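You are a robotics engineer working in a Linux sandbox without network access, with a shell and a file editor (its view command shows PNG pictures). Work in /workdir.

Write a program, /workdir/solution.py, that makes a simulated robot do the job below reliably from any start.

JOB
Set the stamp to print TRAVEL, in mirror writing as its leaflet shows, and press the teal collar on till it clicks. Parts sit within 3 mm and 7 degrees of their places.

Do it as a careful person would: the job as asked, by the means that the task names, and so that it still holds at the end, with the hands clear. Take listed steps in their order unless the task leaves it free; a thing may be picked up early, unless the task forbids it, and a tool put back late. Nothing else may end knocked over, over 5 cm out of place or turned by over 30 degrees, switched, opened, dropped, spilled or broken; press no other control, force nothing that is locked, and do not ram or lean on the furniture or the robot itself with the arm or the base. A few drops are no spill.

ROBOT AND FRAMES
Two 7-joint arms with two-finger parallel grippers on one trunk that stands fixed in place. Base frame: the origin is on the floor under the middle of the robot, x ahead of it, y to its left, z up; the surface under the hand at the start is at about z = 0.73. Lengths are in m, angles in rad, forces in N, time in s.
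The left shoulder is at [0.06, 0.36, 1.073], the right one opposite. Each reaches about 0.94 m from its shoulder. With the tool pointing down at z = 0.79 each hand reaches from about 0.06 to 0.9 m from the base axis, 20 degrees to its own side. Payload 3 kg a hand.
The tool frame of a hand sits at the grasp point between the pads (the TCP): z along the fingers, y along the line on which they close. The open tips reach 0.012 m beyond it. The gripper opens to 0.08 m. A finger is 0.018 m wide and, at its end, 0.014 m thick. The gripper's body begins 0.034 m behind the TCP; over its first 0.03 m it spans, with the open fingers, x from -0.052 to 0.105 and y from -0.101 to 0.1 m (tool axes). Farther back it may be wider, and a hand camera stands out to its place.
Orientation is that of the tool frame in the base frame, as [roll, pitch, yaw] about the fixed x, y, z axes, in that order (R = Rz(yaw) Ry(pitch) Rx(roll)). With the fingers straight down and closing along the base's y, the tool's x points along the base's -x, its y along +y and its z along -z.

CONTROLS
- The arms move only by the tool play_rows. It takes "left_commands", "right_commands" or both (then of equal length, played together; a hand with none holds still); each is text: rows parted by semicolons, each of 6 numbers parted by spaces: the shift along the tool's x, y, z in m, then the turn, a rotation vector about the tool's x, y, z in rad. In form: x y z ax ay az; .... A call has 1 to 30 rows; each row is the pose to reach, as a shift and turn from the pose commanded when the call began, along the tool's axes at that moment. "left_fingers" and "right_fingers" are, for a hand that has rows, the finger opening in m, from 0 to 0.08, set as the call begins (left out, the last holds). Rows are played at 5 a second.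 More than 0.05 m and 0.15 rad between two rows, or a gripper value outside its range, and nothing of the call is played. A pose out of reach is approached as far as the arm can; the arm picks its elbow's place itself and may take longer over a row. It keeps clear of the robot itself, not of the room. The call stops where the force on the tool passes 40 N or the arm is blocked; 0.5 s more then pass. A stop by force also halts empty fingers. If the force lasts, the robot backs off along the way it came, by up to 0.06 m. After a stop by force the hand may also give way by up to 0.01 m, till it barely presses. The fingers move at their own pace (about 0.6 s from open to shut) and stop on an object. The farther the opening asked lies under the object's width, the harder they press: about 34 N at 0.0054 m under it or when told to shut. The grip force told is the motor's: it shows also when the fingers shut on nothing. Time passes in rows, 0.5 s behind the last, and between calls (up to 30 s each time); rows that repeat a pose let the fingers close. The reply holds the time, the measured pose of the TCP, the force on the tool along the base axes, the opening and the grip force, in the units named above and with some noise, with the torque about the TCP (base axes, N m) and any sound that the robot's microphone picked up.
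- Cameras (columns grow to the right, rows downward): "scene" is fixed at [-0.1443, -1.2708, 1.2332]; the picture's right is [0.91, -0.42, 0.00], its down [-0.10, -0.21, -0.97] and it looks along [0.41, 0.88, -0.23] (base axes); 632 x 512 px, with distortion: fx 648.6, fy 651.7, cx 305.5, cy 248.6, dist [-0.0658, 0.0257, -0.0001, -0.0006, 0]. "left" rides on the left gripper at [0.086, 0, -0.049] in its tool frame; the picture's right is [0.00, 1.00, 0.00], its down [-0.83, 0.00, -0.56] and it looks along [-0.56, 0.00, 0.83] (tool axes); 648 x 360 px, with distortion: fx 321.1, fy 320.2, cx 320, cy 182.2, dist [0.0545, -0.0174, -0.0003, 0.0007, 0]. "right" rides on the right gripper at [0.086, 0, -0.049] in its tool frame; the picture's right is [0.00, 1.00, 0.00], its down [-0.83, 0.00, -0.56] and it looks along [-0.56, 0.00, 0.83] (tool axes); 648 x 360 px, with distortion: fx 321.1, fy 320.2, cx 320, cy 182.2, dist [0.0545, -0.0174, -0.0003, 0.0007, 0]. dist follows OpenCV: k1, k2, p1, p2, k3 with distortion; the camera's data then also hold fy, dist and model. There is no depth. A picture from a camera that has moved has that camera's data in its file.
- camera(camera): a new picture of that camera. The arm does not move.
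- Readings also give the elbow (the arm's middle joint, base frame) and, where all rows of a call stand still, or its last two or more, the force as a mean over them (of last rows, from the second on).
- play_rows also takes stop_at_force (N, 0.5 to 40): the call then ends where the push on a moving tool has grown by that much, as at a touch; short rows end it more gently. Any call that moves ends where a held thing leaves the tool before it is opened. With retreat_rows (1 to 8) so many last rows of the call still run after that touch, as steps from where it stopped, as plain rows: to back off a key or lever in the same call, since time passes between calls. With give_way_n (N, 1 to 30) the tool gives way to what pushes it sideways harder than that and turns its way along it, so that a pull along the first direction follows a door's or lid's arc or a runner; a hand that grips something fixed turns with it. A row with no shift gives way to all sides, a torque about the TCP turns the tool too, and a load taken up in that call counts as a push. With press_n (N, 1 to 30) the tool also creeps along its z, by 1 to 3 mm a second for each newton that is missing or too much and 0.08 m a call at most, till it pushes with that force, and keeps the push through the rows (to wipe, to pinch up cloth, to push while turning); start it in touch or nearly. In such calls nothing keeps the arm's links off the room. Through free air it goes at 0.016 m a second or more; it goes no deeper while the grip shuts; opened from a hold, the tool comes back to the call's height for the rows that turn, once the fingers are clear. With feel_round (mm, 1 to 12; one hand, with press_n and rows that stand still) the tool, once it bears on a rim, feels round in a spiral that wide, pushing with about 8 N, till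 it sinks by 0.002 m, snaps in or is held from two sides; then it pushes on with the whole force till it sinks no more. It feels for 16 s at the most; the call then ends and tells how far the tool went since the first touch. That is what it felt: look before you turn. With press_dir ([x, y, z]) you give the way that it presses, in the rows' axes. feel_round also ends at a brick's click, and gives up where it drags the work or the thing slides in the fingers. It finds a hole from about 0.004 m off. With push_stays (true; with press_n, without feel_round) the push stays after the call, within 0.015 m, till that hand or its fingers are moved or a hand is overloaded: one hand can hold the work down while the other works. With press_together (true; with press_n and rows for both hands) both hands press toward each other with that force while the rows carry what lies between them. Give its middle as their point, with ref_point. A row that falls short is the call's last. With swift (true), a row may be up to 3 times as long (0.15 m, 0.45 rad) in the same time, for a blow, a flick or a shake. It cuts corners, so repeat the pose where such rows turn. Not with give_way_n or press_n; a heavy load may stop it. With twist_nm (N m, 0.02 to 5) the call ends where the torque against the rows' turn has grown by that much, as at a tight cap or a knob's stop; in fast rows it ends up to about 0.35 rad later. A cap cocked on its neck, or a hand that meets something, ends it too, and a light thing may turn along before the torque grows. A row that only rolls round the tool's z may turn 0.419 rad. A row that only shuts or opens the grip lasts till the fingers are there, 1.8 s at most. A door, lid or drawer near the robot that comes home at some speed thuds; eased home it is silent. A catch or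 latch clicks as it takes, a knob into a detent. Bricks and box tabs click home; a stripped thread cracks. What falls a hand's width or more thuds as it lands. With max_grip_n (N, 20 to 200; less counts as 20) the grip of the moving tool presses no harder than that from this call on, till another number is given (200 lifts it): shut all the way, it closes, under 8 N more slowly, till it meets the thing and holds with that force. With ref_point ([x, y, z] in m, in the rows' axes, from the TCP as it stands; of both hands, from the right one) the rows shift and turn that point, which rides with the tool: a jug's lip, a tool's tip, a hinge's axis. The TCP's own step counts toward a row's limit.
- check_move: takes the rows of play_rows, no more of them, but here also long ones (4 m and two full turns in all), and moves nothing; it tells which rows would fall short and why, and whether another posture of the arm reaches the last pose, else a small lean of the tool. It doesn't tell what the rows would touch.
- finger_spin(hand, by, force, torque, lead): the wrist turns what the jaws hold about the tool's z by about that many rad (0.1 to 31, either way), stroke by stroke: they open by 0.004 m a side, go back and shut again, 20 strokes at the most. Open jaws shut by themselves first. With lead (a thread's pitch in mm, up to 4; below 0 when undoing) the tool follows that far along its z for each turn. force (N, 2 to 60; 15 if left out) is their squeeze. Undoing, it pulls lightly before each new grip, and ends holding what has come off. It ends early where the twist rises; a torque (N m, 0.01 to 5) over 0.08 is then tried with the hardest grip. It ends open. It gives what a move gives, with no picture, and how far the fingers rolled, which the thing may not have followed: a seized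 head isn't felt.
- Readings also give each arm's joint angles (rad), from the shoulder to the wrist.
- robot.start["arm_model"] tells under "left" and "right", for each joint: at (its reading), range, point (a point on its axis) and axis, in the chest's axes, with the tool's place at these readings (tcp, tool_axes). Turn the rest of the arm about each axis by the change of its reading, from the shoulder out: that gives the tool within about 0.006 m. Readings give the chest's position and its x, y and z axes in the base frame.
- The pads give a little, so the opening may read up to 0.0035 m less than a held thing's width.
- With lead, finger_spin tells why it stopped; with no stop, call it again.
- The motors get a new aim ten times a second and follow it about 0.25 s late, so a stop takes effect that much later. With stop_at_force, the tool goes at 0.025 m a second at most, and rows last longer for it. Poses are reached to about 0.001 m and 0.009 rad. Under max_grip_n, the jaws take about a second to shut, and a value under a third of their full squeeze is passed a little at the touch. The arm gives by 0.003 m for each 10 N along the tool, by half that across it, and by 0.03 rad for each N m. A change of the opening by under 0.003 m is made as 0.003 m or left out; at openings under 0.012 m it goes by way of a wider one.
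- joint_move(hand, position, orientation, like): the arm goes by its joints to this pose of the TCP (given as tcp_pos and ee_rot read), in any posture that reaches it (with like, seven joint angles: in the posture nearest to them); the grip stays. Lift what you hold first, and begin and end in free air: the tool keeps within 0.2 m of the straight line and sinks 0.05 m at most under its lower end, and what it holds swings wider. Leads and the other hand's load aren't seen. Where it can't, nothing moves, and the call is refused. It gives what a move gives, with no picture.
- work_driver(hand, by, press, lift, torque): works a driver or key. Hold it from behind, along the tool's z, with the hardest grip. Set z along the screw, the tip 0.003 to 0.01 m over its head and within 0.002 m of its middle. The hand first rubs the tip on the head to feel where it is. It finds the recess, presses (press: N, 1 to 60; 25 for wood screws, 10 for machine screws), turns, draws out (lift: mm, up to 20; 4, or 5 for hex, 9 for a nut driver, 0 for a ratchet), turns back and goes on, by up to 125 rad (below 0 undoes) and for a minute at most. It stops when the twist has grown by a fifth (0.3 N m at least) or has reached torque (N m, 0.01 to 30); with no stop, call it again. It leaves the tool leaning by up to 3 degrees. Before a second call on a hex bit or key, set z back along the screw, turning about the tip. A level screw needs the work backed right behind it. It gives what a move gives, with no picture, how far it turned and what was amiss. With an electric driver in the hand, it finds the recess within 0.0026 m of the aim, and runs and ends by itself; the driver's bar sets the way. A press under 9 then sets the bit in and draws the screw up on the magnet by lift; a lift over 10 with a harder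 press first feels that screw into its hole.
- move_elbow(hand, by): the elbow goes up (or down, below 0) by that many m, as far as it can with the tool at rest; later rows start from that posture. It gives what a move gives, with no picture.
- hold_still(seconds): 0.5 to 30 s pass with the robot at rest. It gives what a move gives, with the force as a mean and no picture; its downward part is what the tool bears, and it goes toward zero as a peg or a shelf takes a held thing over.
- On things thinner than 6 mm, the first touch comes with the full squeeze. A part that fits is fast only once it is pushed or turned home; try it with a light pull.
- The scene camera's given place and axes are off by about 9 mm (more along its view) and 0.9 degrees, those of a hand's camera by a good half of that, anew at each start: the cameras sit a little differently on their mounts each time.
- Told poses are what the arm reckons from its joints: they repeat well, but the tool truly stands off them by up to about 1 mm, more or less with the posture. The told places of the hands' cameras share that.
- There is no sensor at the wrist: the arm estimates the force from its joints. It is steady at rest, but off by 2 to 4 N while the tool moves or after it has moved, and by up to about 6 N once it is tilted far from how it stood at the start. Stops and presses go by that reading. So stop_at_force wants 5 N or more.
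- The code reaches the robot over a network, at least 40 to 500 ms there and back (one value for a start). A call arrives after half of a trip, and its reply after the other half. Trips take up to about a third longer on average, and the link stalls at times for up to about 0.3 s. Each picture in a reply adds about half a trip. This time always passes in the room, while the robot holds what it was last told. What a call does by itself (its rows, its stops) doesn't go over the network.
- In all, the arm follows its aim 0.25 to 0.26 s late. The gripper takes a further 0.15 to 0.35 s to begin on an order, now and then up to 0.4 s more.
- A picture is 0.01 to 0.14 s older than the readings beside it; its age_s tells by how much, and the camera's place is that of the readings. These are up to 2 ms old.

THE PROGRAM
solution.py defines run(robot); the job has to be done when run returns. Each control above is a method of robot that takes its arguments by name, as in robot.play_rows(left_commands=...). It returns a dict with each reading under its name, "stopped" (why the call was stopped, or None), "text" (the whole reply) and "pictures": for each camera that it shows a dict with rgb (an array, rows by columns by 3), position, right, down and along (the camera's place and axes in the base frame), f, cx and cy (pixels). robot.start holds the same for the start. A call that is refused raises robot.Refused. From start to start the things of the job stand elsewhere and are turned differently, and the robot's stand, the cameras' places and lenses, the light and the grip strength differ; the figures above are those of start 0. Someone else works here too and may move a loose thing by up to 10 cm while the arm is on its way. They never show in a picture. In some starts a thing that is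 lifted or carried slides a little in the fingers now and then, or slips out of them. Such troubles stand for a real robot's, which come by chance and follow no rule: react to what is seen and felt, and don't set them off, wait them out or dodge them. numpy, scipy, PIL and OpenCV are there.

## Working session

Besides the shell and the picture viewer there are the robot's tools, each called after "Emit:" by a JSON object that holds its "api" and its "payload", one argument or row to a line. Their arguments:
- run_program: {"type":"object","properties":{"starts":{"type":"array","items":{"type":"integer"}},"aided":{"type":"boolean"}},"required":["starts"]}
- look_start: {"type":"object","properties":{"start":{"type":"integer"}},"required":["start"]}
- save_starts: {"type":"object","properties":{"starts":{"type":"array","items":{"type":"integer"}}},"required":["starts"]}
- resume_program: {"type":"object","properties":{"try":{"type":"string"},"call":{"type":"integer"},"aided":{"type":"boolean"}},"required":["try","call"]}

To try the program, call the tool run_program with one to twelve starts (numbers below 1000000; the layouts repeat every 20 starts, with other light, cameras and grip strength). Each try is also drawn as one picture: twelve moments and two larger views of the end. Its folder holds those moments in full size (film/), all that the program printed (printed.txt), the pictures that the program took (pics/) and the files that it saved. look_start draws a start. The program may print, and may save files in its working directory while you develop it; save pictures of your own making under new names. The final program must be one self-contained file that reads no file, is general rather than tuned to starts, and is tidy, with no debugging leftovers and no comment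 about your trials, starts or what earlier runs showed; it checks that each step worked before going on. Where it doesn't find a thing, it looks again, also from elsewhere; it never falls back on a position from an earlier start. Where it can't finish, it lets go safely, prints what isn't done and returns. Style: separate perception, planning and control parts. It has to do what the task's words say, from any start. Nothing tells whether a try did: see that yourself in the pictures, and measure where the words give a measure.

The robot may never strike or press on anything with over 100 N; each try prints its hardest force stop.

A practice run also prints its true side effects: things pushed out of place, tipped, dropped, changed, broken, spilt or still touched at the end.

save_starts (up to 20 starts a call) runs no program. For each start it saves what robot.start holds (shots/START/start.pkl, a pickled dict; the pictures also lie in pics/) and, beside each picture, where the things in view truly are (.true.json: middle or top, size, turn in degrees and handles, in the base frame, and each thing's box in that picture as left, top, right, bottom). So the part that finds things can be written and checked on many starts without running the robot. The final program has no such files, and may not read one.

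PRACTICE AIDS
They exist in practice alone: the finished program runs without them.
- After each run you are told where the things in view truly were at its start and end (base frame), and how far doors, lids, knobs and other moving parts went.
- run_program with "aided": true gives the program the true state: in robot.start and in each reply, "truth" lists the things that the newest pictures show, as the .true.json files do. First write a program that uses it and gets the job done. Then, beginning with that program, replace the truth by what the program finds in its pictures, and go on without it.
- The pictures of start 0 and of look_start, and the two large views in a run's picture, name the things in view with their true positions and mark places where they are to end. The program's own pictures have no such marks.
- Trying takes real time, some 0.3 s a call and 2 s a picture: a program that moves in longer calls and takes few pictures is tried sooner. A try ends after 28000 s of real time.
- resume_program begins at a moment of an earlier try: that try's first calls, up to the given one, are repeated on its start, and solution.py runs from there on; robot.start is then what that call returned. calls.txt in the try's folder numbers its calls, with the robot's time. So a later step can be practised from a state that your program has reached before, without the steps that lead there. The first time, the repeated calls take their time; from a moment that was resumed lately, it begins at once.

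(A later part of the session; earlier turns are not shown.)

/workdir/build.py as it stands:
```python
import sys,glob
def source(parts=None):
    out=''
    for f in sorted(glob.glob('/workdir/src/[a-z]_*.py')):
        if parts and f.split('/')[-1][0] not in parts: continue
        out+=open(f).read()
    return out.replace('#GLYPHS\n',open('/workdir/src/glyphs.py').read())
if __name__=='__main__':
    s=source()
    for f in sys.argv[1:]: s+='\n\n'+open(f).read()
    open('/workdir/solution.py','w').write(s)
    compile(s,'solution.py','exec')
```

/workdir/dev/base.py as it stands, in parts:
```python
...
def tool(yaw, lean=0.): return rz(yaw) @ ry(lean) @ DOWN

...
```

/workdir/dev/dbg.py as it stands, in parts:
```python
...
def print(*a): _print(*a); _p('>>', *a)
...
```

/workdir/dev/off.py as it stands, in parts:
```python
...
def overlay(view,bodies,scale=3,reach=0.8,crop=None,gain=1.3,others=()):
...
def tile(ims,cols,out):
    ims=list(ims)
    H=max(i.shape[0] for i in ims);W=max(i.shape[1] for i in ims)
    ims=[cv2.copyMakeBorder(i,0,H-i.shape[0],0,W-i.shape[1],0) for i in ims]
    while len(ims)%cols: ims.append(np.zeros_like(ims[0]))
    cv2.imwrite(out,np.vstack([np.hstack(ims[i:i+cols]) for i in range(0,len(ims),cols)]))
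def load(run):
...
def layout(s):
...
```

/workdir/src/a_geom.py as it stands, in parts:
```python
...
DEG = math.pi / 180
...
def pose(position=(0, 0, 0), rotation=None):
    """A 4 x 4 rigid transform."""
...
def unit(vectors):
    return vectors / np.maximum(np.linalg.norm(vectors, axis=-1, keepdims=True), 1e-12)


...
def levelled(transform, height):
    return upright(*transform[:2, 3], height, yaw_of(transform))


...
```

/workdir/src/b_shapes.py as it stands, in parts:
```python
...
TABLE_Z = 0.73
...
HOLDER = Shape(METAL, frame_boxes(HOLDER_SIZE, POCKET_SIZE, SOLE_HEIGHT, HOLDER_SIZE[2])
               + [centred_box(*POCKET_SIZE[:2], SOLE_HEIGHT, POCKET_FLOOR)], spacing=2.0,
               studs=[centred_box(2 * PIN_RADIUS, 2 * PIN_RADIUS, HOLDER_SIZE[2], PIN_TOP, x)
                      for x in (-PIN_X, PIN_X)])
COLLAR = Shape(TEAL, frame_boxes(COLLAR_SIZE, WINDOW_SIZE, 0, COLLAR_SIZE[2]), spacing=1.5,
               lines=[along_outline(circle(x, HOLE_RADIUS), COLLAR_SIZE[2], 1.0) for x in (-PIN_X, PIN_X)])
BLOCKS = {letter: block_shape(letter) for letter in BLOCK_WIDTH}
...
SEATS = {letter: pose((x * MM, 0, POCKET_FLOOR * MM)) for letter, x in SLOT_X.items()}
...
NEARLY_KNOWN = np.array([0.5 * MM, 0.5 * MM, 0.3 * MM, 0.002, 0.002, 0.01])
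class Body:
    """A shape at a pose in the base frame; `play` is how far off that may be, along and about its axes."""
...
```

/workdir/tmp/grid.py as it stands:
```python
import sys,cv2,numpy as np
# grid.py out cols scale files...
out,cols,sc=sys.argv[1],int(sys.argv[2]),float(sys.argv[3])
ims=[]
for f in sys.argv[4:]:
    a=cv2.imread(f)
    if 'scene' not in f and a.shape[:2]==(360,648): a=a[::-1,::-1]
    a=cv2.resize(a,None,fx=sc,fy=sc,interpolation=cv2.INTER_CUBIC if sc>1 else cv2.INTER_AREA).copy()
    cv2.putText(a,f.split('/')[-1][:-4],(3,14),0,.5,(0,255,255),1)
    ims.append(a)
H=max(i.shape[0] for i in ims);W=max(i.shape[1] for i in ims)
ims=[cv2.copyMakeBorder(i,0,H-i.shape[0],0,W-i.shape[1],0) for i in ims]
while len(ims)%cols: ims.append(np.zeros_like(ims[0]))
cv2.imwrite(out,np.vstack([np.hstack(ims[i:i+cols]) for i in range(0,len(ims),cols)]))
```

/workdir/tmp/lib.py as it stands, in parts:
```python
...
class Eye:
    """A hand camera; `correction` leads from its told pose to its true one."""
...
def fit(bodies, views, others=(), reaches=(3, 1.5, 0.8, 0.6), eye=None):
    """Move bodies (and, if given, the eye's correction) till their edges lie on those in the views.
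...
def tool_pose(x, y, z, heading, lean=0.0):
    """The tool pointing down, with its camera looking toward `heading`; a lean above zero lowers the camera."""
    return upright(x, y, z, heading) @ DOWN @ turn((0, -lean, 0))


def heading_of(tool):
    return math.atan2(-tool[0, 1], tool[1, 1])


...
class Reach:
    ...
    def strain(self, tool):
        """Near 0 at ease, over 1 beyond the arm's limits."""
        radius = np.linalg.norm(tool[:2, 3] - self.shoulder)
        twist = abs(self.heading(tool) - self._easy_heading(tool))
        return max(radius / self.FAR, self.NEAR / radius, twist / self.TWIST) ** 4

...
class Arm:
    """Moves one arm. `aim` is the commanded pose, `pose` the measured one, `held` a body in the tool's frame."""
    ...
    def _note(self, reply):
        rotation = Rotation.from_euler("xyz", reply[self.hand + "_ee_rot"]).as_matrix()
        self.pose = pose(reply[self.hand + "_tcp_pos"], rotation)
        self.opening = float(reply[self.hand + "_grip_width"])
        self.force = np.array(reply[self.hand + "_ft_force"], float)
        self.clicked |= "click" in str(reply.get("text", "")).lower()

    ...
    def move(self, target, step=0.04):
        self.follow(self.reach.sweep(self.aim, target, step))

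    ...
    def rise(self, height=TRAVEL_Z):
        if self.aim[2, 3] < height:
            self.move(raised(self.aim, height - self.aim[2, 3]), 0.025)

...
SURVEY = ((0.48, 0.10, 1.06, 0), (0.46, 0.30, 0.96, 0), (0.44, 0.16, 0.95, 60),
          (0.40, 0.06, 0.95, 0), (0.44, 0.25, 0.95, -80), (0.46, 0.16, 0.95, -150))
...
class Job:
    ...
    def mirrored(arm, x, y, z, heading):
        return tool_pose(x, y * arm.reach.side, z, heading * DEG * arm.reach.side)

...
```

```bash
cd /workdir && ls runs/009_start135 runs/009_start135/film && tail -8 runs/009_start135/calls.txt | cut -c1-600; cat dev/off.py
```

```text
runs/009_start135:
calls.txt
film
film.png
log.pkl
pics
printed.txt
solution.py
trace.txt

runs/009_start135/film:
00_0s.png
01_36s.png
02_108s.png
03_148s.png
04_191s.png
05_274s.png
06_342s.png
07_474s.png
08_593s.png
09_746s.png
10_1055s.png
11_1115s.png
413 1088.7 s camera
414 1092.4 s play_rows
415 1092.7 s camera
416 1097.3 s play_rows
417 1097.8 s camera
418 1102.4 s play_rows
419 1102.8 s camera
420 1114.9 s play_rows
import sys,pickle,json,glob,os,time
sys.path.insert(0,'/workdir')
import build
open('/workdir/tmp/lib.py','w').write(build.source())
sys.path.insert(0,'/workdir/tmp')
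from lib import *
import lib
np.set_printoptions(precision=2,suppress=True,linewidth=200)
def nominal(hand):
    a=np.array([-0.562,0,0.827]);a/=np.linalg.norm(a);r=np.array([0,1.,0])
    return pose({'left':(0.0863,-0.0004,-0.0489),'right':(0.0848,-0.0024,-0.0493)}[hand],np.c_[r,np.cross(a,r),a])
def truth_bodies(truth):
    B={}
    for t in truth:
        n=t['name'];c=t['centre'];P=upright(c[0],c[1],t['foot_top_z'][0],t['yaw']*DEG)
        if n=='type holder':B['holder']=Body('holder',HOLDER,P)
        elif n=='locking collar':B['collar']=Body('collar',COLLAR,P)
        elif n.startswith('letter'):l=n[7].upper();B[l]=Body(l,BLOCKS[l],P)
    return B
def overlay(view,bodies,scale=3,reach=0.8,crop=None,gain=1.3,others=()):
    im=cv2.resize(np.clip(view.colours[:,:,::-1]*gain,0,255).astype('u1'),None,fx=scale,fy=scale,interpolation=cv2.INTER_CUBIC)
    for b in bodies:
        m=Matches(view,b,[o for o in [*bodies,*others] if o is not b],reach*MM)
        if not len(m.weights):continue
        px=view.project(carry(b.pose,m.local));ms=m.misses()
        for p,w,e in zip(px,m.weights,ms):
            q=tuple(np.round(((p+.5)*scale-.5)).astype(int))
            cv2.circle(im,q,1,(0,255,0) if w>.3 and abs(e)<1 else (255,0,255),-1)
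    if crop is not None:
        c=view.project(np.array(crop[0]))*scale;x0=int(np.clip(c[0]-crop[1]/2,0,im.shape[1]-crop[1]));y0=int(np.clip(c[1]-crop[2]/2,0,im.shape[0]-crop[2]))
        im=im[y0:y0+crop[2],x0:x0+crop[1]]
    return im[::-1,::-1].copy()
def tile(ims,cols,out):
    ims=list(ims)
    H=max(i.shape[0] for i in ims);W=max(i.shape[1] for i in ims)
    ims=[cv2.copyMakeBorder(i,0,H-i.shape[0],0,W-i.shape[1],0) for i in ims]
    while len(ims)%cols: ims.append(np.zeros_like(ims[0]))
    cv2.imwrite(out,np.vstack([np.hstack(ims[i:i+cols]) for i in range(0,len(ims),cols)]))
def load(run):
    L=pickle.load(open(run+'/log.pkl','rb'))
    for e in L:
        if e[1]['rgb'].ndim<3: e[1]['rgb']=cv2.imdecode(e[1]['rgb'],1)
    eyes={'left':Eye(),'right':Eye()}
    V=[View(e[1],eyes[e[0]],e[2],e[3]) for e in L]
    B={};leaf=None
    for e in L:
        B.update(truth_bodies(e[4] or []))
        for t in e[4] or []:
            if t['name']=='stamp leaflet':
                a=t['yaw']*DEG+math.pi/2;leaf=upright(t['centre'][0],t['centre'][1],TABLE_Z,a)@pose((-.1015,0,0))
    return V,B,leaf,eyes,L
RUNS=sorted(glob.glob('/workdir/runs/00[67]_*'))
def layout(s):
    th=[t for c in ('scene','left','right') for t in json.load(open(f'/workdir/shots/{s}/pics/000_{c}.true.json'))['things']]
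    B=truth_bodies(th);lf=None
    for t in th:
        if t['name']=='stamp leaflet':
            P=upright(t['centre'][0],t['centre'][1],TABLE_Z,t['yaw']*DEG+math.pi/2)@pose((-.1015,0,0));lf=Leaflet(*P[:2,3],yaw_of(P))
    if lf is None and s==13:
        P=upright(.799,.205,TABLE_Z,10*DEG)@pose((-.1015,0,0));lf=Leaflet(*P[:2,3],yaw_of(P))
    return B,lf
```

```bash
cd /workdir && python3 tmp/grid.py tmp/a.png 2 1 runs/009_start135/film/09_746s.png runs/009_start135/film/10_1055s.png runs/009_start135/film/11_1115s.png runs/009_start135/film/08_593s.png; ls runs/009_start135/pics | tail -3; python3 - <<'E'
import pickle
s=pickle.load(open('/workdir/shots/0/start.pkl','rb'))
print(s['arm_model'])
E
```

```text
465_left.png
467_left.json
467_left.png
{'left': {'at': [-0.45291, -0.49131, 0.01326, 2.78101, 0.00803, 0.8512, -0.44646], 'range': [[-2.86234, 2.86234], [-1.72788, 1.72788], [-2.86234, 2.86234], [0.10472, 3.03687], [-2.86234, 2.86234], [-0.57596, 3.12414], [-3.64774, 2.07694]], 'point': [[0.06, 0.36, 0.0], [0.06, 0.36, 0.0], [-0.074, 0.2948, 0.2786], [-0.0082, 0.3256, 0.3175], [0.3018, 0.4733, 0.1267], [0.3018, 0.4733, 0.1267], [0.3812, 0.5113, 0.0198]], 'axis': [[0.0, 0.0, -1.0], [-0.4375, 0.8992, 0.0], [0.4242, 0.2064, -0.8817], [-0.427, 0.9042, 0.0063], [-0.6787, -0.325, 0.6586], [-0.4318, 0.902, 0.0002], [-0.0005, -0.0004, 1.0]], 'slides': [False, False, False, False, False, False, False], 'tcp': [0.3812, 0.5114, -0.0802], 'tool_axes': [[-1.0, 0.0001, -0.0004], [0.0001, 1.0, 0.0004], [0.0005, 0.0004, -1.0]]}, 'right': {'at': [0.77318, -0.01868, 0.08814, 2.13977, 0.00838, 1.02049, 0.86045], 'range': [[-2.86234, 2.86234], [-1.72788, 1.72788], [-2.86234, 2.86234], [0.10472, 3.03687], [-2.86234, 2.86234], [-0.57596, 3.12414], [-3.64774, 2.07694]], 'point': [[0.06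, -0.36, 0.0], [0.06, -0.36, 0.0], [0.0558, -0.3641, 0.3159], [0.1095, -0.3015, 0.3175], [0.351, -0.0207, 0.187], [0.351, -0.0207, 0.187], [0.4082, 0.0462, 0.08]], 'axis': [[0.0, 0.0, 1.0], [-0.6984, 0.7157, 0.0], [-0.0134, -0.0131, 0.9998], [-0.7586, 0.6515, -0.0016], [0.556, 0.646, -0.523], [-0.7558, 0.6548, 0.0054], [-0.0042, 0.0034, -1.0]], 'slides': [False, False, False, False, False, False, False], 'tcp': [0.4078, 0.0466, -0.02], 'tool_axes': [[-1.0, 0.0035, 0.0042], [0.0036, 1.0, 0.0034], [-0.0042, 0.0034, -1.0]]}}
```

View /workdir/tmp/a.png

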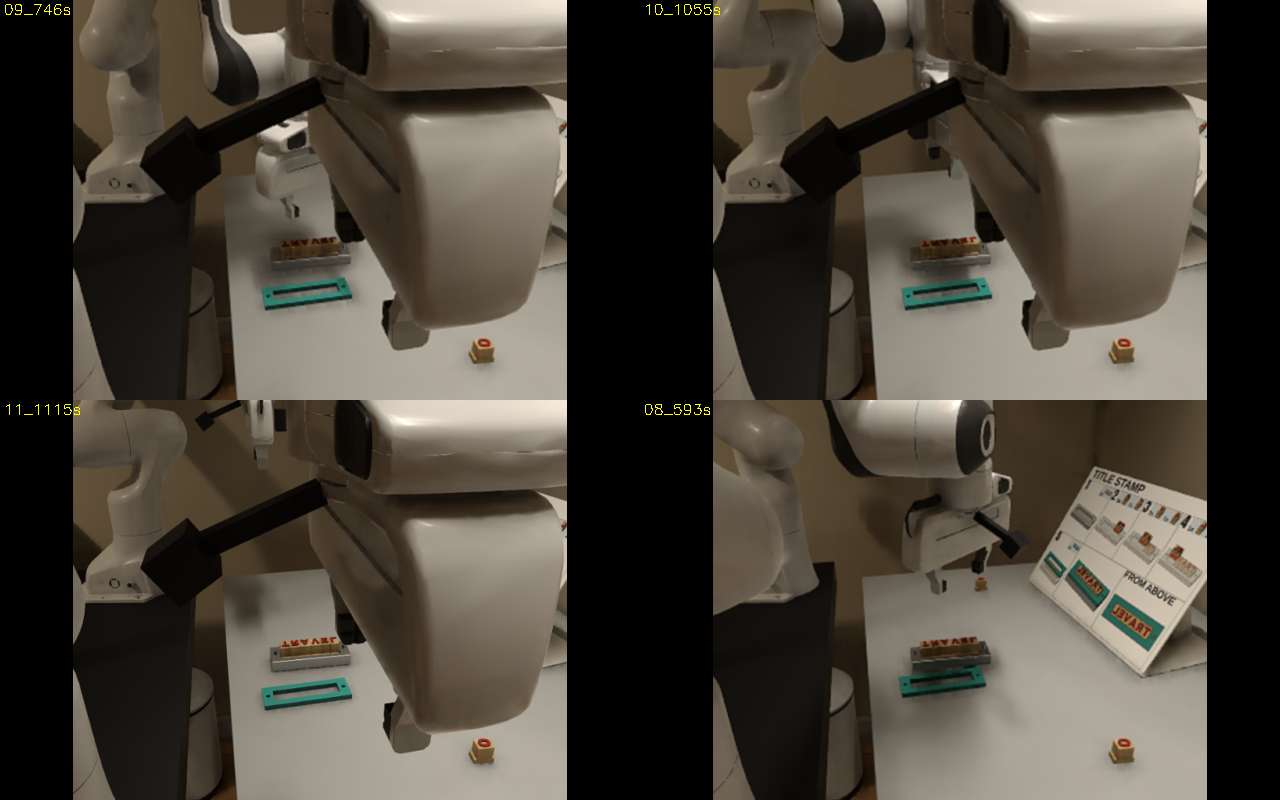

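```bash
cd /workdir && cat > solution.py <<'E'
import numpy as np
def run(robot):
    s = robot.start
    for k in s:
        if k not in ('pictures','truth','arm_model','text'): print(k, s[k])
    r = robot.hold_still(seconds=0.5)
    for k in ('left_elbow','left_joint angles','left_tcp_pos','left_ee_rot','right_elbow','right_joint angles'): print(k, r.get(k))
    robot.camera(camera='scene')
    r = robot.move_elbow(hand='left', by=0.3)
    print(r['text'])
    robot.camera(camera='scene')
E
```

```text
(no output)
```

Emit:
{"api": "resume_program", "payload": {
  "try": "runs/009_start135",
  "call": 419
}}

```text
start 135: the program ran to its end; ended at 1107 s after 4 calls; force stops 0; side effects: none; picture: runs/010_start135/film.png
truly, at the start (base frame, m): type holder middle [0.375, -0.014, 0.743], turned 178.0 degrees; letter l block middle [0.443, 0.066, 0.744], turned 62.0 degrees; letter e block middle [0.502, 0.096, 0.744], turned -109.0 degrees; letter v block middle [0.571, 0.083, 0.744], turned -105.0 degrees; letter a block middle [0.504, 0.042, 0.744], turned 89.0 degrees; letter r block middle [0.47, -0.249, 0.744], turned -120.0 degrees; letter t block middle [0.48, 0.215, 0.744], turned 57.0 degrees; locking collar middle [0.322, -0.167, 0.734], turned 105.0 degrees; letter s block middle [0.502, 0.265, 0.744], turned -85.0 degrees; letter o block middle [0.552, -0.29, 0.744], turned -96.0 degrees; stamp leaflet middle [0.745, 0.087, 0.863], turned -83.0 degrees
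truly, at the end (base frame, m): type holder middle [0.375, -0.013, 0.743], turned 178.0 degrees; letter l block middle [0.417, -0.015, 0.756], turned 178.0 degrees; letter e block middle [0.401, -0.014, 0.756], turned 178.0 degrees; letter v block middle [0.384, -0.013, 0.756], turned 178.0 degrees; letter a block middle [0.366, -0.013, 0.756], turned 178.0 degrees; letter r block middle [0.349, -0.012, 0.756], turned 178.0 degrees; letter t block middle [0.333, -0.012, 0.756], turned 178.0 degrees; locking collar middle [0.351, -0.109, 0.734], turned 1.0 degrees; tape hub middle [0.4, -0.537, 0.757], turned -90.0 degrees; tape hub middle [0.4, -0.453, 0.757], turned -90.0 degrees; hub block middle [0.442, -0.495, 0.739], turned -90.0 degrees; tape hub middle [0.484, -0.537, 0.757], turned -90.0 degrees; tape hub middle [0.484, -0.453, 0.757], turned -90.0 degrees; letter s block middle [0.502, 0.265, 0.744], turned -85.0 degrees; letter o block middle [0.552, -0.29, 0.744], turned -96.0 degrees; stamp leaflet middle [0.745, 0.087, 0.863], turned -83.0 degrees
stopped None
time_s 1102.8
left_tcp_pos [0.326, -0.0123, 0.9222]
left_ee_rot [-3.142, 0.003, 3.101]
left_ft_force [-0.9, 1.8, -1.1]
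left_wrist_torque [-0.32, -0.2, -0.03]
left_grip_width 0.08
left_gripper_force 0.0
left_joint angles [1.611, -0.026, -0.663, 2.531, -0.03, 0.628, 0.934]
left_elbow [0.1078, 0.3011, 1.3909]
right_tcp_pos [0.3195, -0.4994, 1.0495]
right_ee_rot [3.14, 0.002, 3.141]
right_ft_force [3.2, -1.9, 2.2]
right_wrist_torque [0.15, 0.36, -0.17]
right_grip_width 0.0798
right_gripper_force 0.2
right_joint angles [-2.546, 1.342, 2.251, 2.758, -0.859, 1.588, 0.3]
right_elbow [-0.1491, -0.579, 1.1951]
chest position [-0.0, 0.0001, 1.0729]
chest axes [[1.0, 0.0, 0.0], [0.0, 1.0, 0.0], [0.0, 0.0, 1.0]]
taken 
left_elbow [0.1078, 0.3011, 1.3909]
left_joint angles [1.611, -0.026, -0.663, 2.531, -0.03, 0.628, 0.932]
left_tcp_pos [0.326, -0.0123, 0.9222]
left_ee_rot [-3.142, 0.003, 3.101]
right_elbow [-0.1491, -0.579, 1.1951]
right_joint angles [-2.546, 1.342, 2.251, 2.758, -0.859, 1.588, 0.3]
time_s: 1105.9
left_tcp_pos: [0.326, -0.0123, 0.9222]
left_ee_rot: [-3.142, 0.003, 3.101]
left_ft_force: [-0.8, 1.8, -1.5]
left_wrist_torque: [-0.33, -0.2, -0.03]
left_grip_width: 0.08
left_gripper_force: 0.0
left_joint angles: [1.611, -0.026, -0.663, 2.531, -0.03, 0.628, 0.932]
left_elbow: [0.1078, 0.3011, 1.3909]
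left hand out of reach, approached as far as the arm can: row 1
right_tcp_pos: [0.3195, -0.4994, 1.0495]
right_ee_rot: [3.14, 0.002, 3.141]
right_ft_force: [3.2, -1.8, 2.1]
right_wrist_torque: [0.13, 0.36, -0.15]
right_grip_width: 0.0798
right_gripper_force: 0.0
right_joint angles: [-2.546, 1.342, 2.251, 2.758, -0.859, 1.588, 0.3]
right_elbow: [-0.1491, -0.579, 1.1951]
chest position: [-0.0, 0.0001, 1.0729]
chest axes: [[1.0, 0.0, 0.0], [0.0, 1.0, 0.0], [0.0, 0.0, 1.0]]
```

```bash
cd /workdir && cat > dev/e6.py <<'E'
def run(robot):
    np.set_printoptions(precision=2, suppress=True, linewidth=200)
    rng = np.random.default_rng(1)
    out = []
    for hand in ('left', 'right'):
        arm = Arm(robot, hand)
        if hand == 'left':
            o = Arm(robot, 'right'); o.move(tool_pose(0.42, -0.55, 1.05, 0))
        else:
            first.move(tool_pose(0.42, 0.5, 1.05, 0))
            arm = o
        first = arm
        s = arm.reach.side
        def show(tag):
            r = robot.hold_still(seconds=0.5)
            q = np.array(r[hand + '_joint angles']); e = np.array(r[hand + '_elbow'])
            d = unit(arm.pose[:2, 3] - arm.reach.shoulder); off = np.cross(np.r_[d, 0], np.r_[e[:2] - arm.reach.shoulder, 0])[2]
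            out.append('%s %s r %.2f az %.2f hd %.0f q %s elbow %s off %.2f' % (hand, tag, np.linalg.norm(arm.pose[:2, 3] - arm.reach.shoulder), math.atan2(d[1], d[0]), heading_of(arm.pose) / DEG, q, e, off))
            return q, off
        show('start')
        for p in SURVEY:
            arm.move(Job.mirrored(arm, *p)); show('survey')
        n = 0
        while n < 14:
            t = tool_pose(rng.uniform(0.3, 0.5), s * rng.uniform(-0.2, 0.42), 0.83, rng.uniform(-3.14, 3.14))
            if arm.reach.strain(t) > 1: continue
            n += 1
            arm.move(t); q, off = show('work')
            if abs(off) > 0.12 or n % 7 == 0:
                arm.rise(0.9)
                rad = np.linalg.norm(arm.pose[:2, 3] - arm.reach.shoulder)
                d = arm.pose[:2, 3] - arm.reach.shoulder
                like = [-s * math.atan2(d[1], d[0]), 0.0, 0.0, q[3], 0.0, q[5], q[6]]
                try:
                    r = robot.joint_move(hand=hand, position=list(arm.pose[:3, 3]), orientation=list(Rotation.from_matrix(arm.pose[:3, :3]).as_euler('xyz')), like=like)
                    out.append('joint_move t %.1f %s %s' % (r['time_s'], r['stopped'], [l for l in r['text'].split('\n') if not l.startswith(('left_', 'right_', 'chest'))]))
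                    arm._note(r); arm.aim = arm.pose
                except robot.Refused as e:
                    out.append('refused %s' % e)
                show('reposed')
    open('trace.txt', 'w').write('\n'.join(out) + '\n')
E
python3 build.py dev/e6.py
```

```text
(no output)
```

Emit:
{"api": "run_program", "payload": {
  "starts": [135],
  "aided": true
}}

```text
start 135: the program ran to its end; ended at 329 s after 114 calls; force stops 0; side effects: none; picture: runs/011_start135/film.png
truly, at the start (base frame, m): type holder middle [0.375, -0.014, 0.743], turned 178.0 degrees; letter l block middle [0.443, 0.066, 0.744], turned 62.0 degrees; letter e block middle [0.502, 0.096, 0.744], turned -109.0 degrees; letter v block middle [0.571, 0.083, 0.744], turned -105.0 degrees; letter a block middle [0.504, 0.042, 0.744], turned 89.0 degrees; letter r block middle [0.47, -0.249, 0.744], turned -120.0 degrees; letter t block middle [0.48, 0.215, 0.744], turned 57.0 degrees; locking collar middle [0.322, -0.167, 0.734], turned 105.0 degrees; letter s block middle [0.502, 0.265, 0.744], turned -85.0 degrees; letter o block middle [0.552, -0.29, 0.744], turned -96.0 degrees; stamp leaflet middle [0.745, 0.087, 0.863], turned -83.0 degrees
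truly, at the end (base frame, m): type holder middle [0.375, -0.014, 0.743], turned 178.0 degrees; letter l block middle [0.443, 0.066, 0.744], turned 62.0 degrees; letter e block middle [0.502, 0.096, 0.744], turned -109.0 degrees; letter v block middle [0.571, 0.083, 0.744], turned -105.0 degrees; letter a block middle [0.504, 0.042, 0.744], turned 89.0 degrees; letter r block middle [0.47, -0.249, 0.744], turned -120.0 degrees; letter t block middle [0.48, 0.215, 0.744], turned 57.0 degrees; locking collar middle [0.322, -0.167, 0.734], turned 105.0 degrees; letter o block middle [0.552, -0.29, 0.744], turned -96.0 degrees; tape hub middle [0.4, -0.453, 0.757], turned -90.0 degrees; tape hub middle [0.484, -0.453, 0.757], turned -90.0 degrees; hub block middle [0.442, -0.495, 0.739], turned -90.0 degrees; letter s block middle [0.502, 0.265, 0.744], turned -85.0 degrees
```

```bash
cd /workdir; cat runs/011_start135/trace.txt
```

```text
left start r 0.52 az -0.12 hd -0 q [ 0.08  0.    0.04  2.28 -0.    0.87  0.12] elbow [0.14 0.35 1.39] off -0.00
left survey r 0.49 az -0.55 hd -0 q [ 0.28 -0.15  0.27  2.27  0.04  1.02  0.52] elbow [0.08 0.33 1.4 ] off -0.01
left survey r 0.40 az -0.15 hd -0 q [ 0.12 -0.26  0.03  2.67  0.01  0.73  0.14] elbow [0.06 0.36 1.4 ] off -0.00
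left survey r 0.43 az -0.49 hd 60 q [ 0.13 -0.17  0.36  2.6   0.09  0.71  1.46] elbow [0.08 0.33 1.4 ] off -0.02
left survey r 0.45 az -0.72 hd 0 q [ 0.31 -0.1   0.41  2.52  0.06  0.71  0.67] elbow [0.09 0.32 1.39] off -0.01
left survey r 0.40 az -0.28 hd -80 q [ 0.28 -0.26  0.    2.71  0.    0.69 -1.11] elbow [0.06 0.36 1.4 ] off -0.00
left survey r 0.45 az -0.46 hd -150 q [ 0.48 -0.11 -0.02  2.54 -0.01  0.7  -2.14] elbow [0.1  0.34 1.4 ] off 0.00
left work r 0.34 az 0.09 hd -128 q [ 0.21 -0.   -0.29  2.9   0.    0.24 -2.33] elbow [0.14 0.37 1.39] off -0.00
left work r 0.56 az -0.71 hd -27 q [ 0.89  0.45 -0.17  2.16  0.14  0.55  0.13] elbow [0.2  0.21 1.32] off -0.02
left work r 0.51 az -0.65 hd 18 q [ 1.    0.34 -0.32  2.36  0.24  0.47  0.78] elbow [0.18 0.22 1.34] off -0.04
left work r 0.26 az -0.36 hd 14 q [ 2.44  0.8  -1.58  3.01  1.44  0.81 -0.29] elbow [-0.06  0.15  1.29] off -0.24
joint_move t 63.6 None ['time_s: 63.6']
left reposed r 0.26 az -0.36 hd 14 q [-0.57 -1.28  1.31  3.03  1.28  1.31 -0.22] elbow [-0.15  0.13  1.18] off -0.29
left work r 0.31 az -0.23 hd -71 q [-1.04 -1.02  1.66  2.85  1.48  1.02 -1.93] elbow [-0.01  0.08  1.23] off -0.29
joint_move t 74.6 None ['time_s: 74.6']
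left reposed r 0.31 az -0.23 hd -71 q [-0.27 -0.43  0.63  2.97  0.48  0.58 -1.33] elbow [0.   0.29 1.39] off -0.08
left work r 0.58 az -0.97 hd -35 q [ 0.29  0.61  0.67  2.07 -0.62  0.67  0.77] elbow [0.27 0.24 1.3 ] off 0.11
left work r 0.39 az -0.72 hd 173 q [-0.75  0.55  1.28  2.65 -1.07  0.61 -1.8 ] elbow [0.25 0.43 1.33] off 0.18
joint_move t 95.8 None ['time_s: 95.8']
left reposed r 0.39 az -0.72 hd 173 q [ 0.88 -0.13 -0.16  2.74 -0.05  0.53 -2.51] elbow [0.1  0.34 1.4 ] off 0.01
left work r 0.45 az -0.25 hd 15 q [ 0.7   0.22 -0.41  2.57  0.24  0.38  0.34] elbow [0.19 0.29 1.36] off -0.03
left work r 0.55 az -1.00 hd 169 q [ 0.65  0.43  0.33  2.22 -0.27  0.53 -2.14] elbow [0.21 0.22 1.33] off 0.04
left work r 0.60 az -0.96 hd 44 q [ 1.37  0.56 -0.41  2.03  0.37  0.63  1.48] elbow [0.14 0.14 1.3 ] off -0.06
left work r 0.43 az -0.42 hd 150 q [ 0.17  0.18  0.23  2.62 -0.12  0.35 -3.15] elbow [0.19 0.32 1.37] off 0.02
left work r 0.34 az -0.75 hd -15 q [ 0.6  -0.01  0.15  2.91 -0.01  0.24  0.5 ] elbow [0.12 0.3  1.39] off -0.00
left work r 0.54 az -0.84 hd 123 q [ 0.27  0.45  0.53  2.25 -0.43  0.54 -3.01] elbow [0.24 0.27 1.33] off 0.07
left work r 0.27 az -0.19 hd 66 q [-0.76 -0.3   1.27  3.03  0.97  0.35  0.7 ] elbow [0.06 0.25 1.38] off -0.10
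joint_move t 186.2 None ['time_s: 186.2']
left reposed r 0.27 az -0.19 hd 66 q [-0.6  -0.84  1.09  3.03  1.01  0.9   0.68] elbow [-0.07  0.18  1.31] off -0.20
right start r 0.41 az -0.49 hd 0 q [ 0.04 -0.46 -0.51  2.54 -0.26  1.02 -0.28] elbow [-0.01 -0.4   1.39] off -0.07
right survey r 0.49 az 0.55 hd -0 q [ 0.44 -0.15  0.11  2.27  0.02  1.02  0.54] elbow [ 0.09 -0.34  1.4 ] off 0.01
right survey r 0.40 az 0.15 hd 0 q [ 0.26 -0.26 -0.11  2.67 -0.04  0.73  0.18] elbow [ 0.06 -0.37  1.4 ] off -0.01
right survey r 0.43 az 0.49 hd -60 q [ 0.27 -0.16  0.22  2.61  0.05  0.69  1.5 ] elbow [ 0.08 -0.33  1.4 ] off 0.01
right survey r 0.45 az 0.72 hd -0 q [ 0.45 -0.1   0.28  2.52  0.04  0.71  0.69] elbow [ 0.09 -0.32  1.4 ] off 0.01
right survey r 0.40 az 0.28 hd 80 q [ 0.44 -0.26 -0.17  2.71 -0.07  0.7  -1.06] elbow [ 0.06 -0.37  1.4 ] off -0.01
right survey r 0.45 az 0.46 hd 150 q [ 0.65 -0.11 -0.19  2.54 -0.03  0.71 -2.13] elbow [ 0.11 -0.34  1.4 ] off -0.01
right work r 0.59 az 0.84 hd 109 q [ 0.93  0.5  -0.09  2.05  0.08  0.58 -1.11] elbow [ 0.2  -0.18  1.31] off 0.01
right work r 0.58 az 1.07 hd 128 q [ 1.08  0.47 -0.01  2.11  0.    0.56 -1.16] elbow [ 0.16 -0.17  1.32] off 0.00
right work r 0.41 az 0.04 hd -10 q [ 0.75  0.18 -0.64  2.67  0.32  0.34 -0.02] elbow [ 0.18 -0.31  1.37] off 0.04
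right work r 0.63 az 1.08 hd 52 q [ 1.24  0.59 -0.16  1.91  0.15  0.66  0.07] elbow [ 0.15 -0.14  1.29] off 0.02
right work r 0.39 az 0.11 hd -79 q [ 1.08  0.14 -0.89  2.75  0.37  0.32  1.21] elbow [ 0.16 -0.3   1.38] off 0.04
right work r 0.33 az 0.52 hd 110 q [ 1.08 -0.04 -0.59  2.95 -0.11  0.23 -1.31] elbow [ 0.13 -0.33  1.39] off -0.01
right work r 0.64 az 0.82 hd -6 q [ 1.36  0.7  -0.58  1.85  0.54  0.76  0.59] elbow [ 0.16 -0.12  1.27] off 0.09
joint_move t 272.4 None ['time_s: 272.4']
right reposed r 0.64 az 0.82 hd -6 q [ 0.86  0.47 -0.04  1.87  0.02  0.8   0.92] elbow [ 0.2  -0.2   1.32] off 0.00
right work r 0.51 az 0.62 hd 32 q [ 0.58  0.34  0.04  2.35 -0.03  0.45  0.08] elbow [ 0.21 -0.26  1.34] off -0.00
right work r 0.28 az 0.53 hd 150 q [-0.34 -0.2   1.12  3.03  0.78  0.27 -2.62] elbow [ 0.06 -0.28  1.39] off 0.07
right work r 0.40 az 0.03 hd 57 q [-1.93 -0.31  2.09  2.66  0.7   0.42 -1.48] elbow [ 0.17 -0.26  1.36] off 0.10
right work r 0.66 az 0.91 hd 117 q [-1.68 -0.78  2.52  1.74  0.6   0.82 -1.49] elbow [ 0.14 -0.1   1.25] off 0.10
right work r 0.59 az 0.87 hd -38 q [-1.29 -0.89  2.1   2.    1.02  0.91  0.9 ] elbow [ 0.05 -0.08  1.24] off 0.19
joint_move t 314.1 None ['time_s: 314.1']
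right reposed r 0.59 az 0.87 hd -38 q [ 1.34  0.39 -0.48  2.07  0.27  0.74  1.35] elbow [ 0.14 -0.19  1.34] off 0.05
right work r 0.46 az 1.03 hd -29 q [ 1.45  0.26 -0.39  2.51  0.25  0.4   1.35] elbow [ 0.11 -0.21  1.36] off 0.04
right work r 0.31 az 0.57 hd -43 q [ 1.15 -0.09 -0.65  2.99 -0.23  0.23  1.47] elbow [ 0.12 -0.35  1.39] off -0.02
joint_move t 327.5 None ['time_s: 327.5']
right reposed r 0.31 az 0.57 hd -43 q [ 0.4  -0.39  0.21  3.    0.17  0.54  1.2 ] elbow [ 0.01 -0.36  1.4 ] off 0.03
```

```bash
cd /workdir && cat > tmp/x.py <<'E'
import sys; sys.path.insert(0,'/workdir/dev')
from off import *
for s in range(20):
    st=pickle.load(open(f'/workdir/shots/{s}/start.pkl','rb'))
    B,lf=layout(s)
    r={k:(np.linalg.norm(b.pose[:2,3]-(0.06,0.36)),np.linalg.norm(b.pose[:2,3]-(0.06,-0.36))) for k,b in B.items() if k not in 'OS'}
    near=[(k,round(v[0],2),round(v[1],2)) for k,v in r.items() if min(v)<0.36]
    print(s,st['left_tcp_pos'],st['right_tcp_pos'],np.array(st['left_joint angles'])[:4],np.array(st['right_joint angles'])[:4],near)
E
python3 tmp/x.py; python3 tmp/grid.py tmp/a.png 3 0.66 runs/011_start135/film/0[1-6]*.png runs/009_start135/pics/005_left.png shots/0/pics/000_left.png shots/3/pics/000_left.png
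```

```text
0 [0.3809, 0.5114, 0.993] [0.4078, 0.0466, 1.053] [-0.45 -0.49  0.01  2.78] [ 0.77 -0.02  0.09  2.14] [('holder', np.float64(0.32), np.float64(0.73))]
1 [0.566, 0.3843, 1.059] [0.5638, -0.0977, 0.999] [-0.02 -0.11 -0.03  2.23] [0.38 0.14 0.1  2.09] [('collar', np.float64(0.66), np.float64(0.33))]
2 [0.5015, 0.4251, 1.036] [0.4793, -0.071, 1.0409] [-0.19 -0.26  0.05  2.45] [ 0.52 -0.08  0.09  2.25] [('L', np.float64(0.34), np.float64(0.69))]
3 [0.4884, 0.1635, 1.0254] [0.578, -0.274, 1.0679] [ 0.34 -0.17  0.09  2.39] [ 0.08 -0.06  0.09  2.15] [('V', np.float64(0.72), np.float64(0.27))]
4 [0.4301, 0.3957, 1.0464] [0.5732, -0.0393, 1.0176] [-0.12 -0.52  0.02  2.65] [0.48 0.22 0.09 1.92] []
5 [0.5259, 0.4191, 1.0224] [0.6657, -0.1332, 0.9858] [-0.15 -0.17  0.03  2.4 ] [0.29 0.38 0.07 1.78] [('collar', np.float64(0.64), np.float64(0.35))]
6 [0.4227, 0.3413, 0.9885] [0.4058, -0.0596, 1.0632] [-0.01 -0.45  0.07  2.76] [ 0.54 -0.26  0.17  2.38] []
7 [0.4365, 0.472, 1.0173] [0.5288, -0.0273, 1.0671] [-0.31 -0.4   0.03  2.64] [0.55 0.08 0.07 1.97] [('A', np.float64(0.36), np.float64(0.68)), ('T', np.float64(0.33), np.float64(0.82))]
8 [0.5107, 0.3705, 1.0333] [0.6851, -0.0384, 0.9879] [-0.04 -0.24  0.02  2.44] [0.41 0.55 0.08 1.5 ] []
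9 [0.6265, 0.2514, 1.0316] [0.5207, -0.2613, 1.0765] [0.11 0.13 0.08 2.02] [ 0.1  -0.24  0.1   2.32] []
10 [0.4809, 0.355, 1.0492] [0.6167, -0.0374, 0.9866] [ 0.02 -0.36 -0.01  2.51] [0.45 0.37 0.09 1.79] [('A', np.float64(0.27), np.float64(0.66)), ('R', np.float64(0.35), np.float64(0.58))]
11 [0.4455, 0.5023, 1.0046] [0.5383, 0.0061, 1.0732] [-0.37 -0.32  0.02  2.6 ] [0.58 0.16 0.08 1.86] []
12 [0.4722, 0.497, 1.0748] [0.6409, -0.044, 1.0338] [-0.36 -0.34  0.04  2.43] [0.41 0.38 0.1  1.66] []
13 [0.4037, 0.3485, 1.0082] [0.6746, -0.0424, 0.9808] [-0.04 -0.56  0.07  2.79] [0.41 0.53 0.08 1.56] [('L', np.float64(0.36), np.float64(0.71))]
14 [0.5124, 0.26, 1.0493] [0.6199, -0.1961, 1.039] [ 0.1  -0.23  0.11  2.38] [0.19 0.14 0.09 1.98] []
15 [0.5781, 0.3715, 1.0438] [0.5825, -0.1481, 0.9981] [-0.02 -0.06 -0.    2.21] [0.28 0.13 0.1  2.1 ] [('collar', np.float64(0.59), np.float64(0.33))]
16 [0.5684, 0.2032, 1.0018] [0.5235, -0.2036, 1.0776] [0.21 0.04 0.09 2.21] [ 0.23 -0.18  0.09  2.25] []
17 [0.4848, 0.226, 1.0094] [0.5468, -0.2252, 1.0271] [ 0.17 -0.23  0.13  2.49] [ 0.18 -0.08  0.09  2.28] [('collar', np.float64(0.64), np.float64(0.32))]
18 [0.4789, 0.4839, 1.078] [0.5128, -0.0864, 1.0092] [-0.33 -0.34  0.04  2.41] [0.42 0.02 0.13 2.22] [('T', np.float64(0.35), np.float64(0.65))]
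19 [0.4855, 0.3387, 0.9918] [0.6729, -0.1478, 1.0096] [ 0.04 -0.25  0.02  2.57] [0.26 0.36 0.08 1.74] [('A', np.float64(0.35), np.float64(0.53))][ WARN:0@0.039] global loadsave.cpp:275 findDecoder imread_('runs/009_start135/pics/005_left.png'): can't open/read file: check file path/integrity
Traceback (most recent call last):
  File "/workdir/tmp/grid.py", line 7, in <module>
    if 'scene' not in f and a.shape[:2]==(360,648): a=a[::-1,::-1]
                            ^^^^^^^
AttributeError: 'NoneType' object has no attribute 'shape'
```

View /workdir/tmp/a.png

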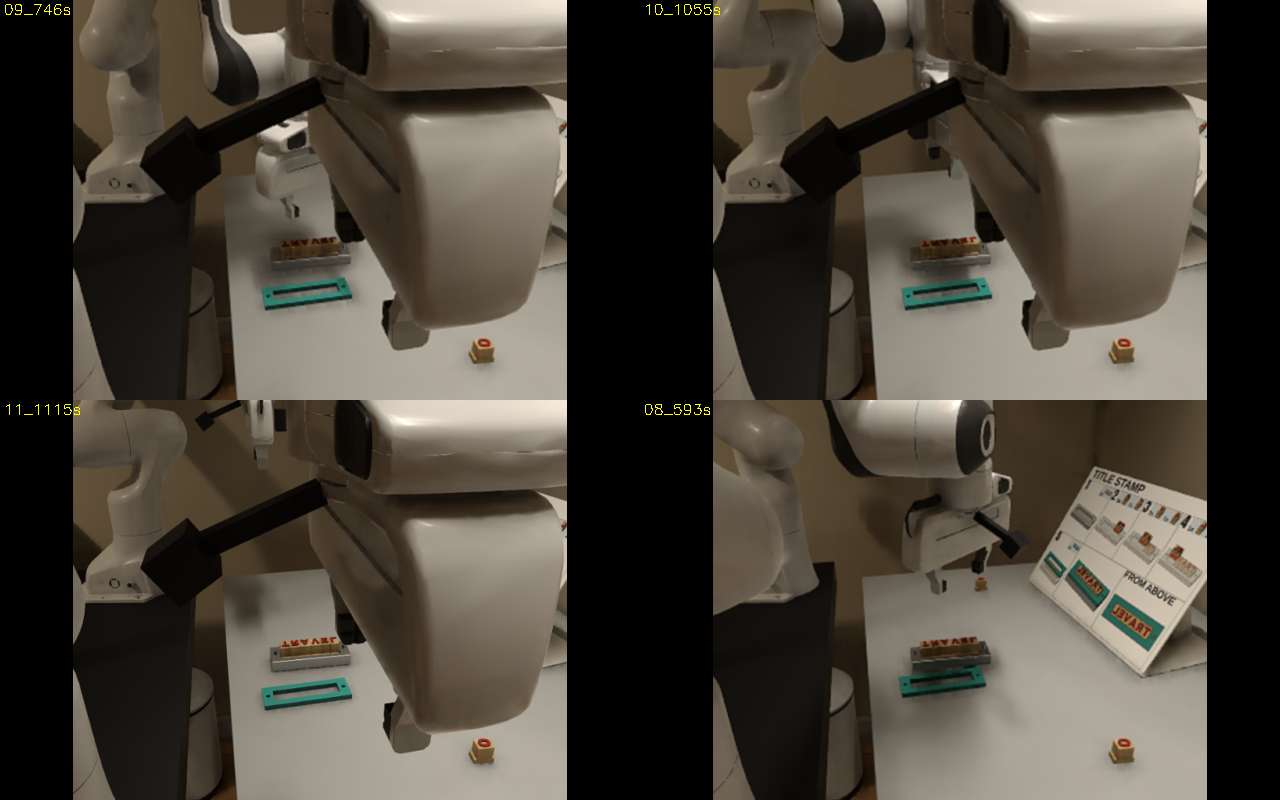

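```bash
cd /workdir && cat > tmp/x.py <<'E'
import sys; sys.path.insert(0,'/workdir/dev')
from off import *
V,B,leaf,eyes,L=load('runs/009_start135')
ims=[]
for i,seated in ((17,''),(28,'TR'),(47,'TRAVEL'),(68,'TRAVEL'),(73,'TRAVEL'),(45,'TRAVEL')):
    e=L[i];v=V[i];v.eye=Eye();v.eye.correction=e[6]
    h=Body('holder',HOLDER,levelled(e[8],TABLE_Z),NEARLY_KNOWN)
    others=[Body(l,BLOCKS[l],h.pose@SEATS[l]) for l in seated]
    if e[7]: others.append(Body(e[7][0],BLOCKS.get(e[7][0],COLLAR),v.tool@e[7][1]))
    a,=fit([h],[v],others);print(i,a.share,a.ends,a.count)
    ims.append(overlay(v,[h],scale=2,others=others,crop=(h.middle,800,560),gain=1.6))
tile(ims,2,'tmp/a.png')
E
python3 tmp/x.py
```

```text
17 0.7147540983606557 0.5862068965517241 305
28 0.689419795221843 0.43103448275862066 293
47 0.6527777777777778 0.5111111111111111 72
68 0.7987012987012987 0.4444444444444444 308
73 0.7922705314009661 0.4444444444444444 207
45 0.7785016286644951 0.9814814814814815 307
```

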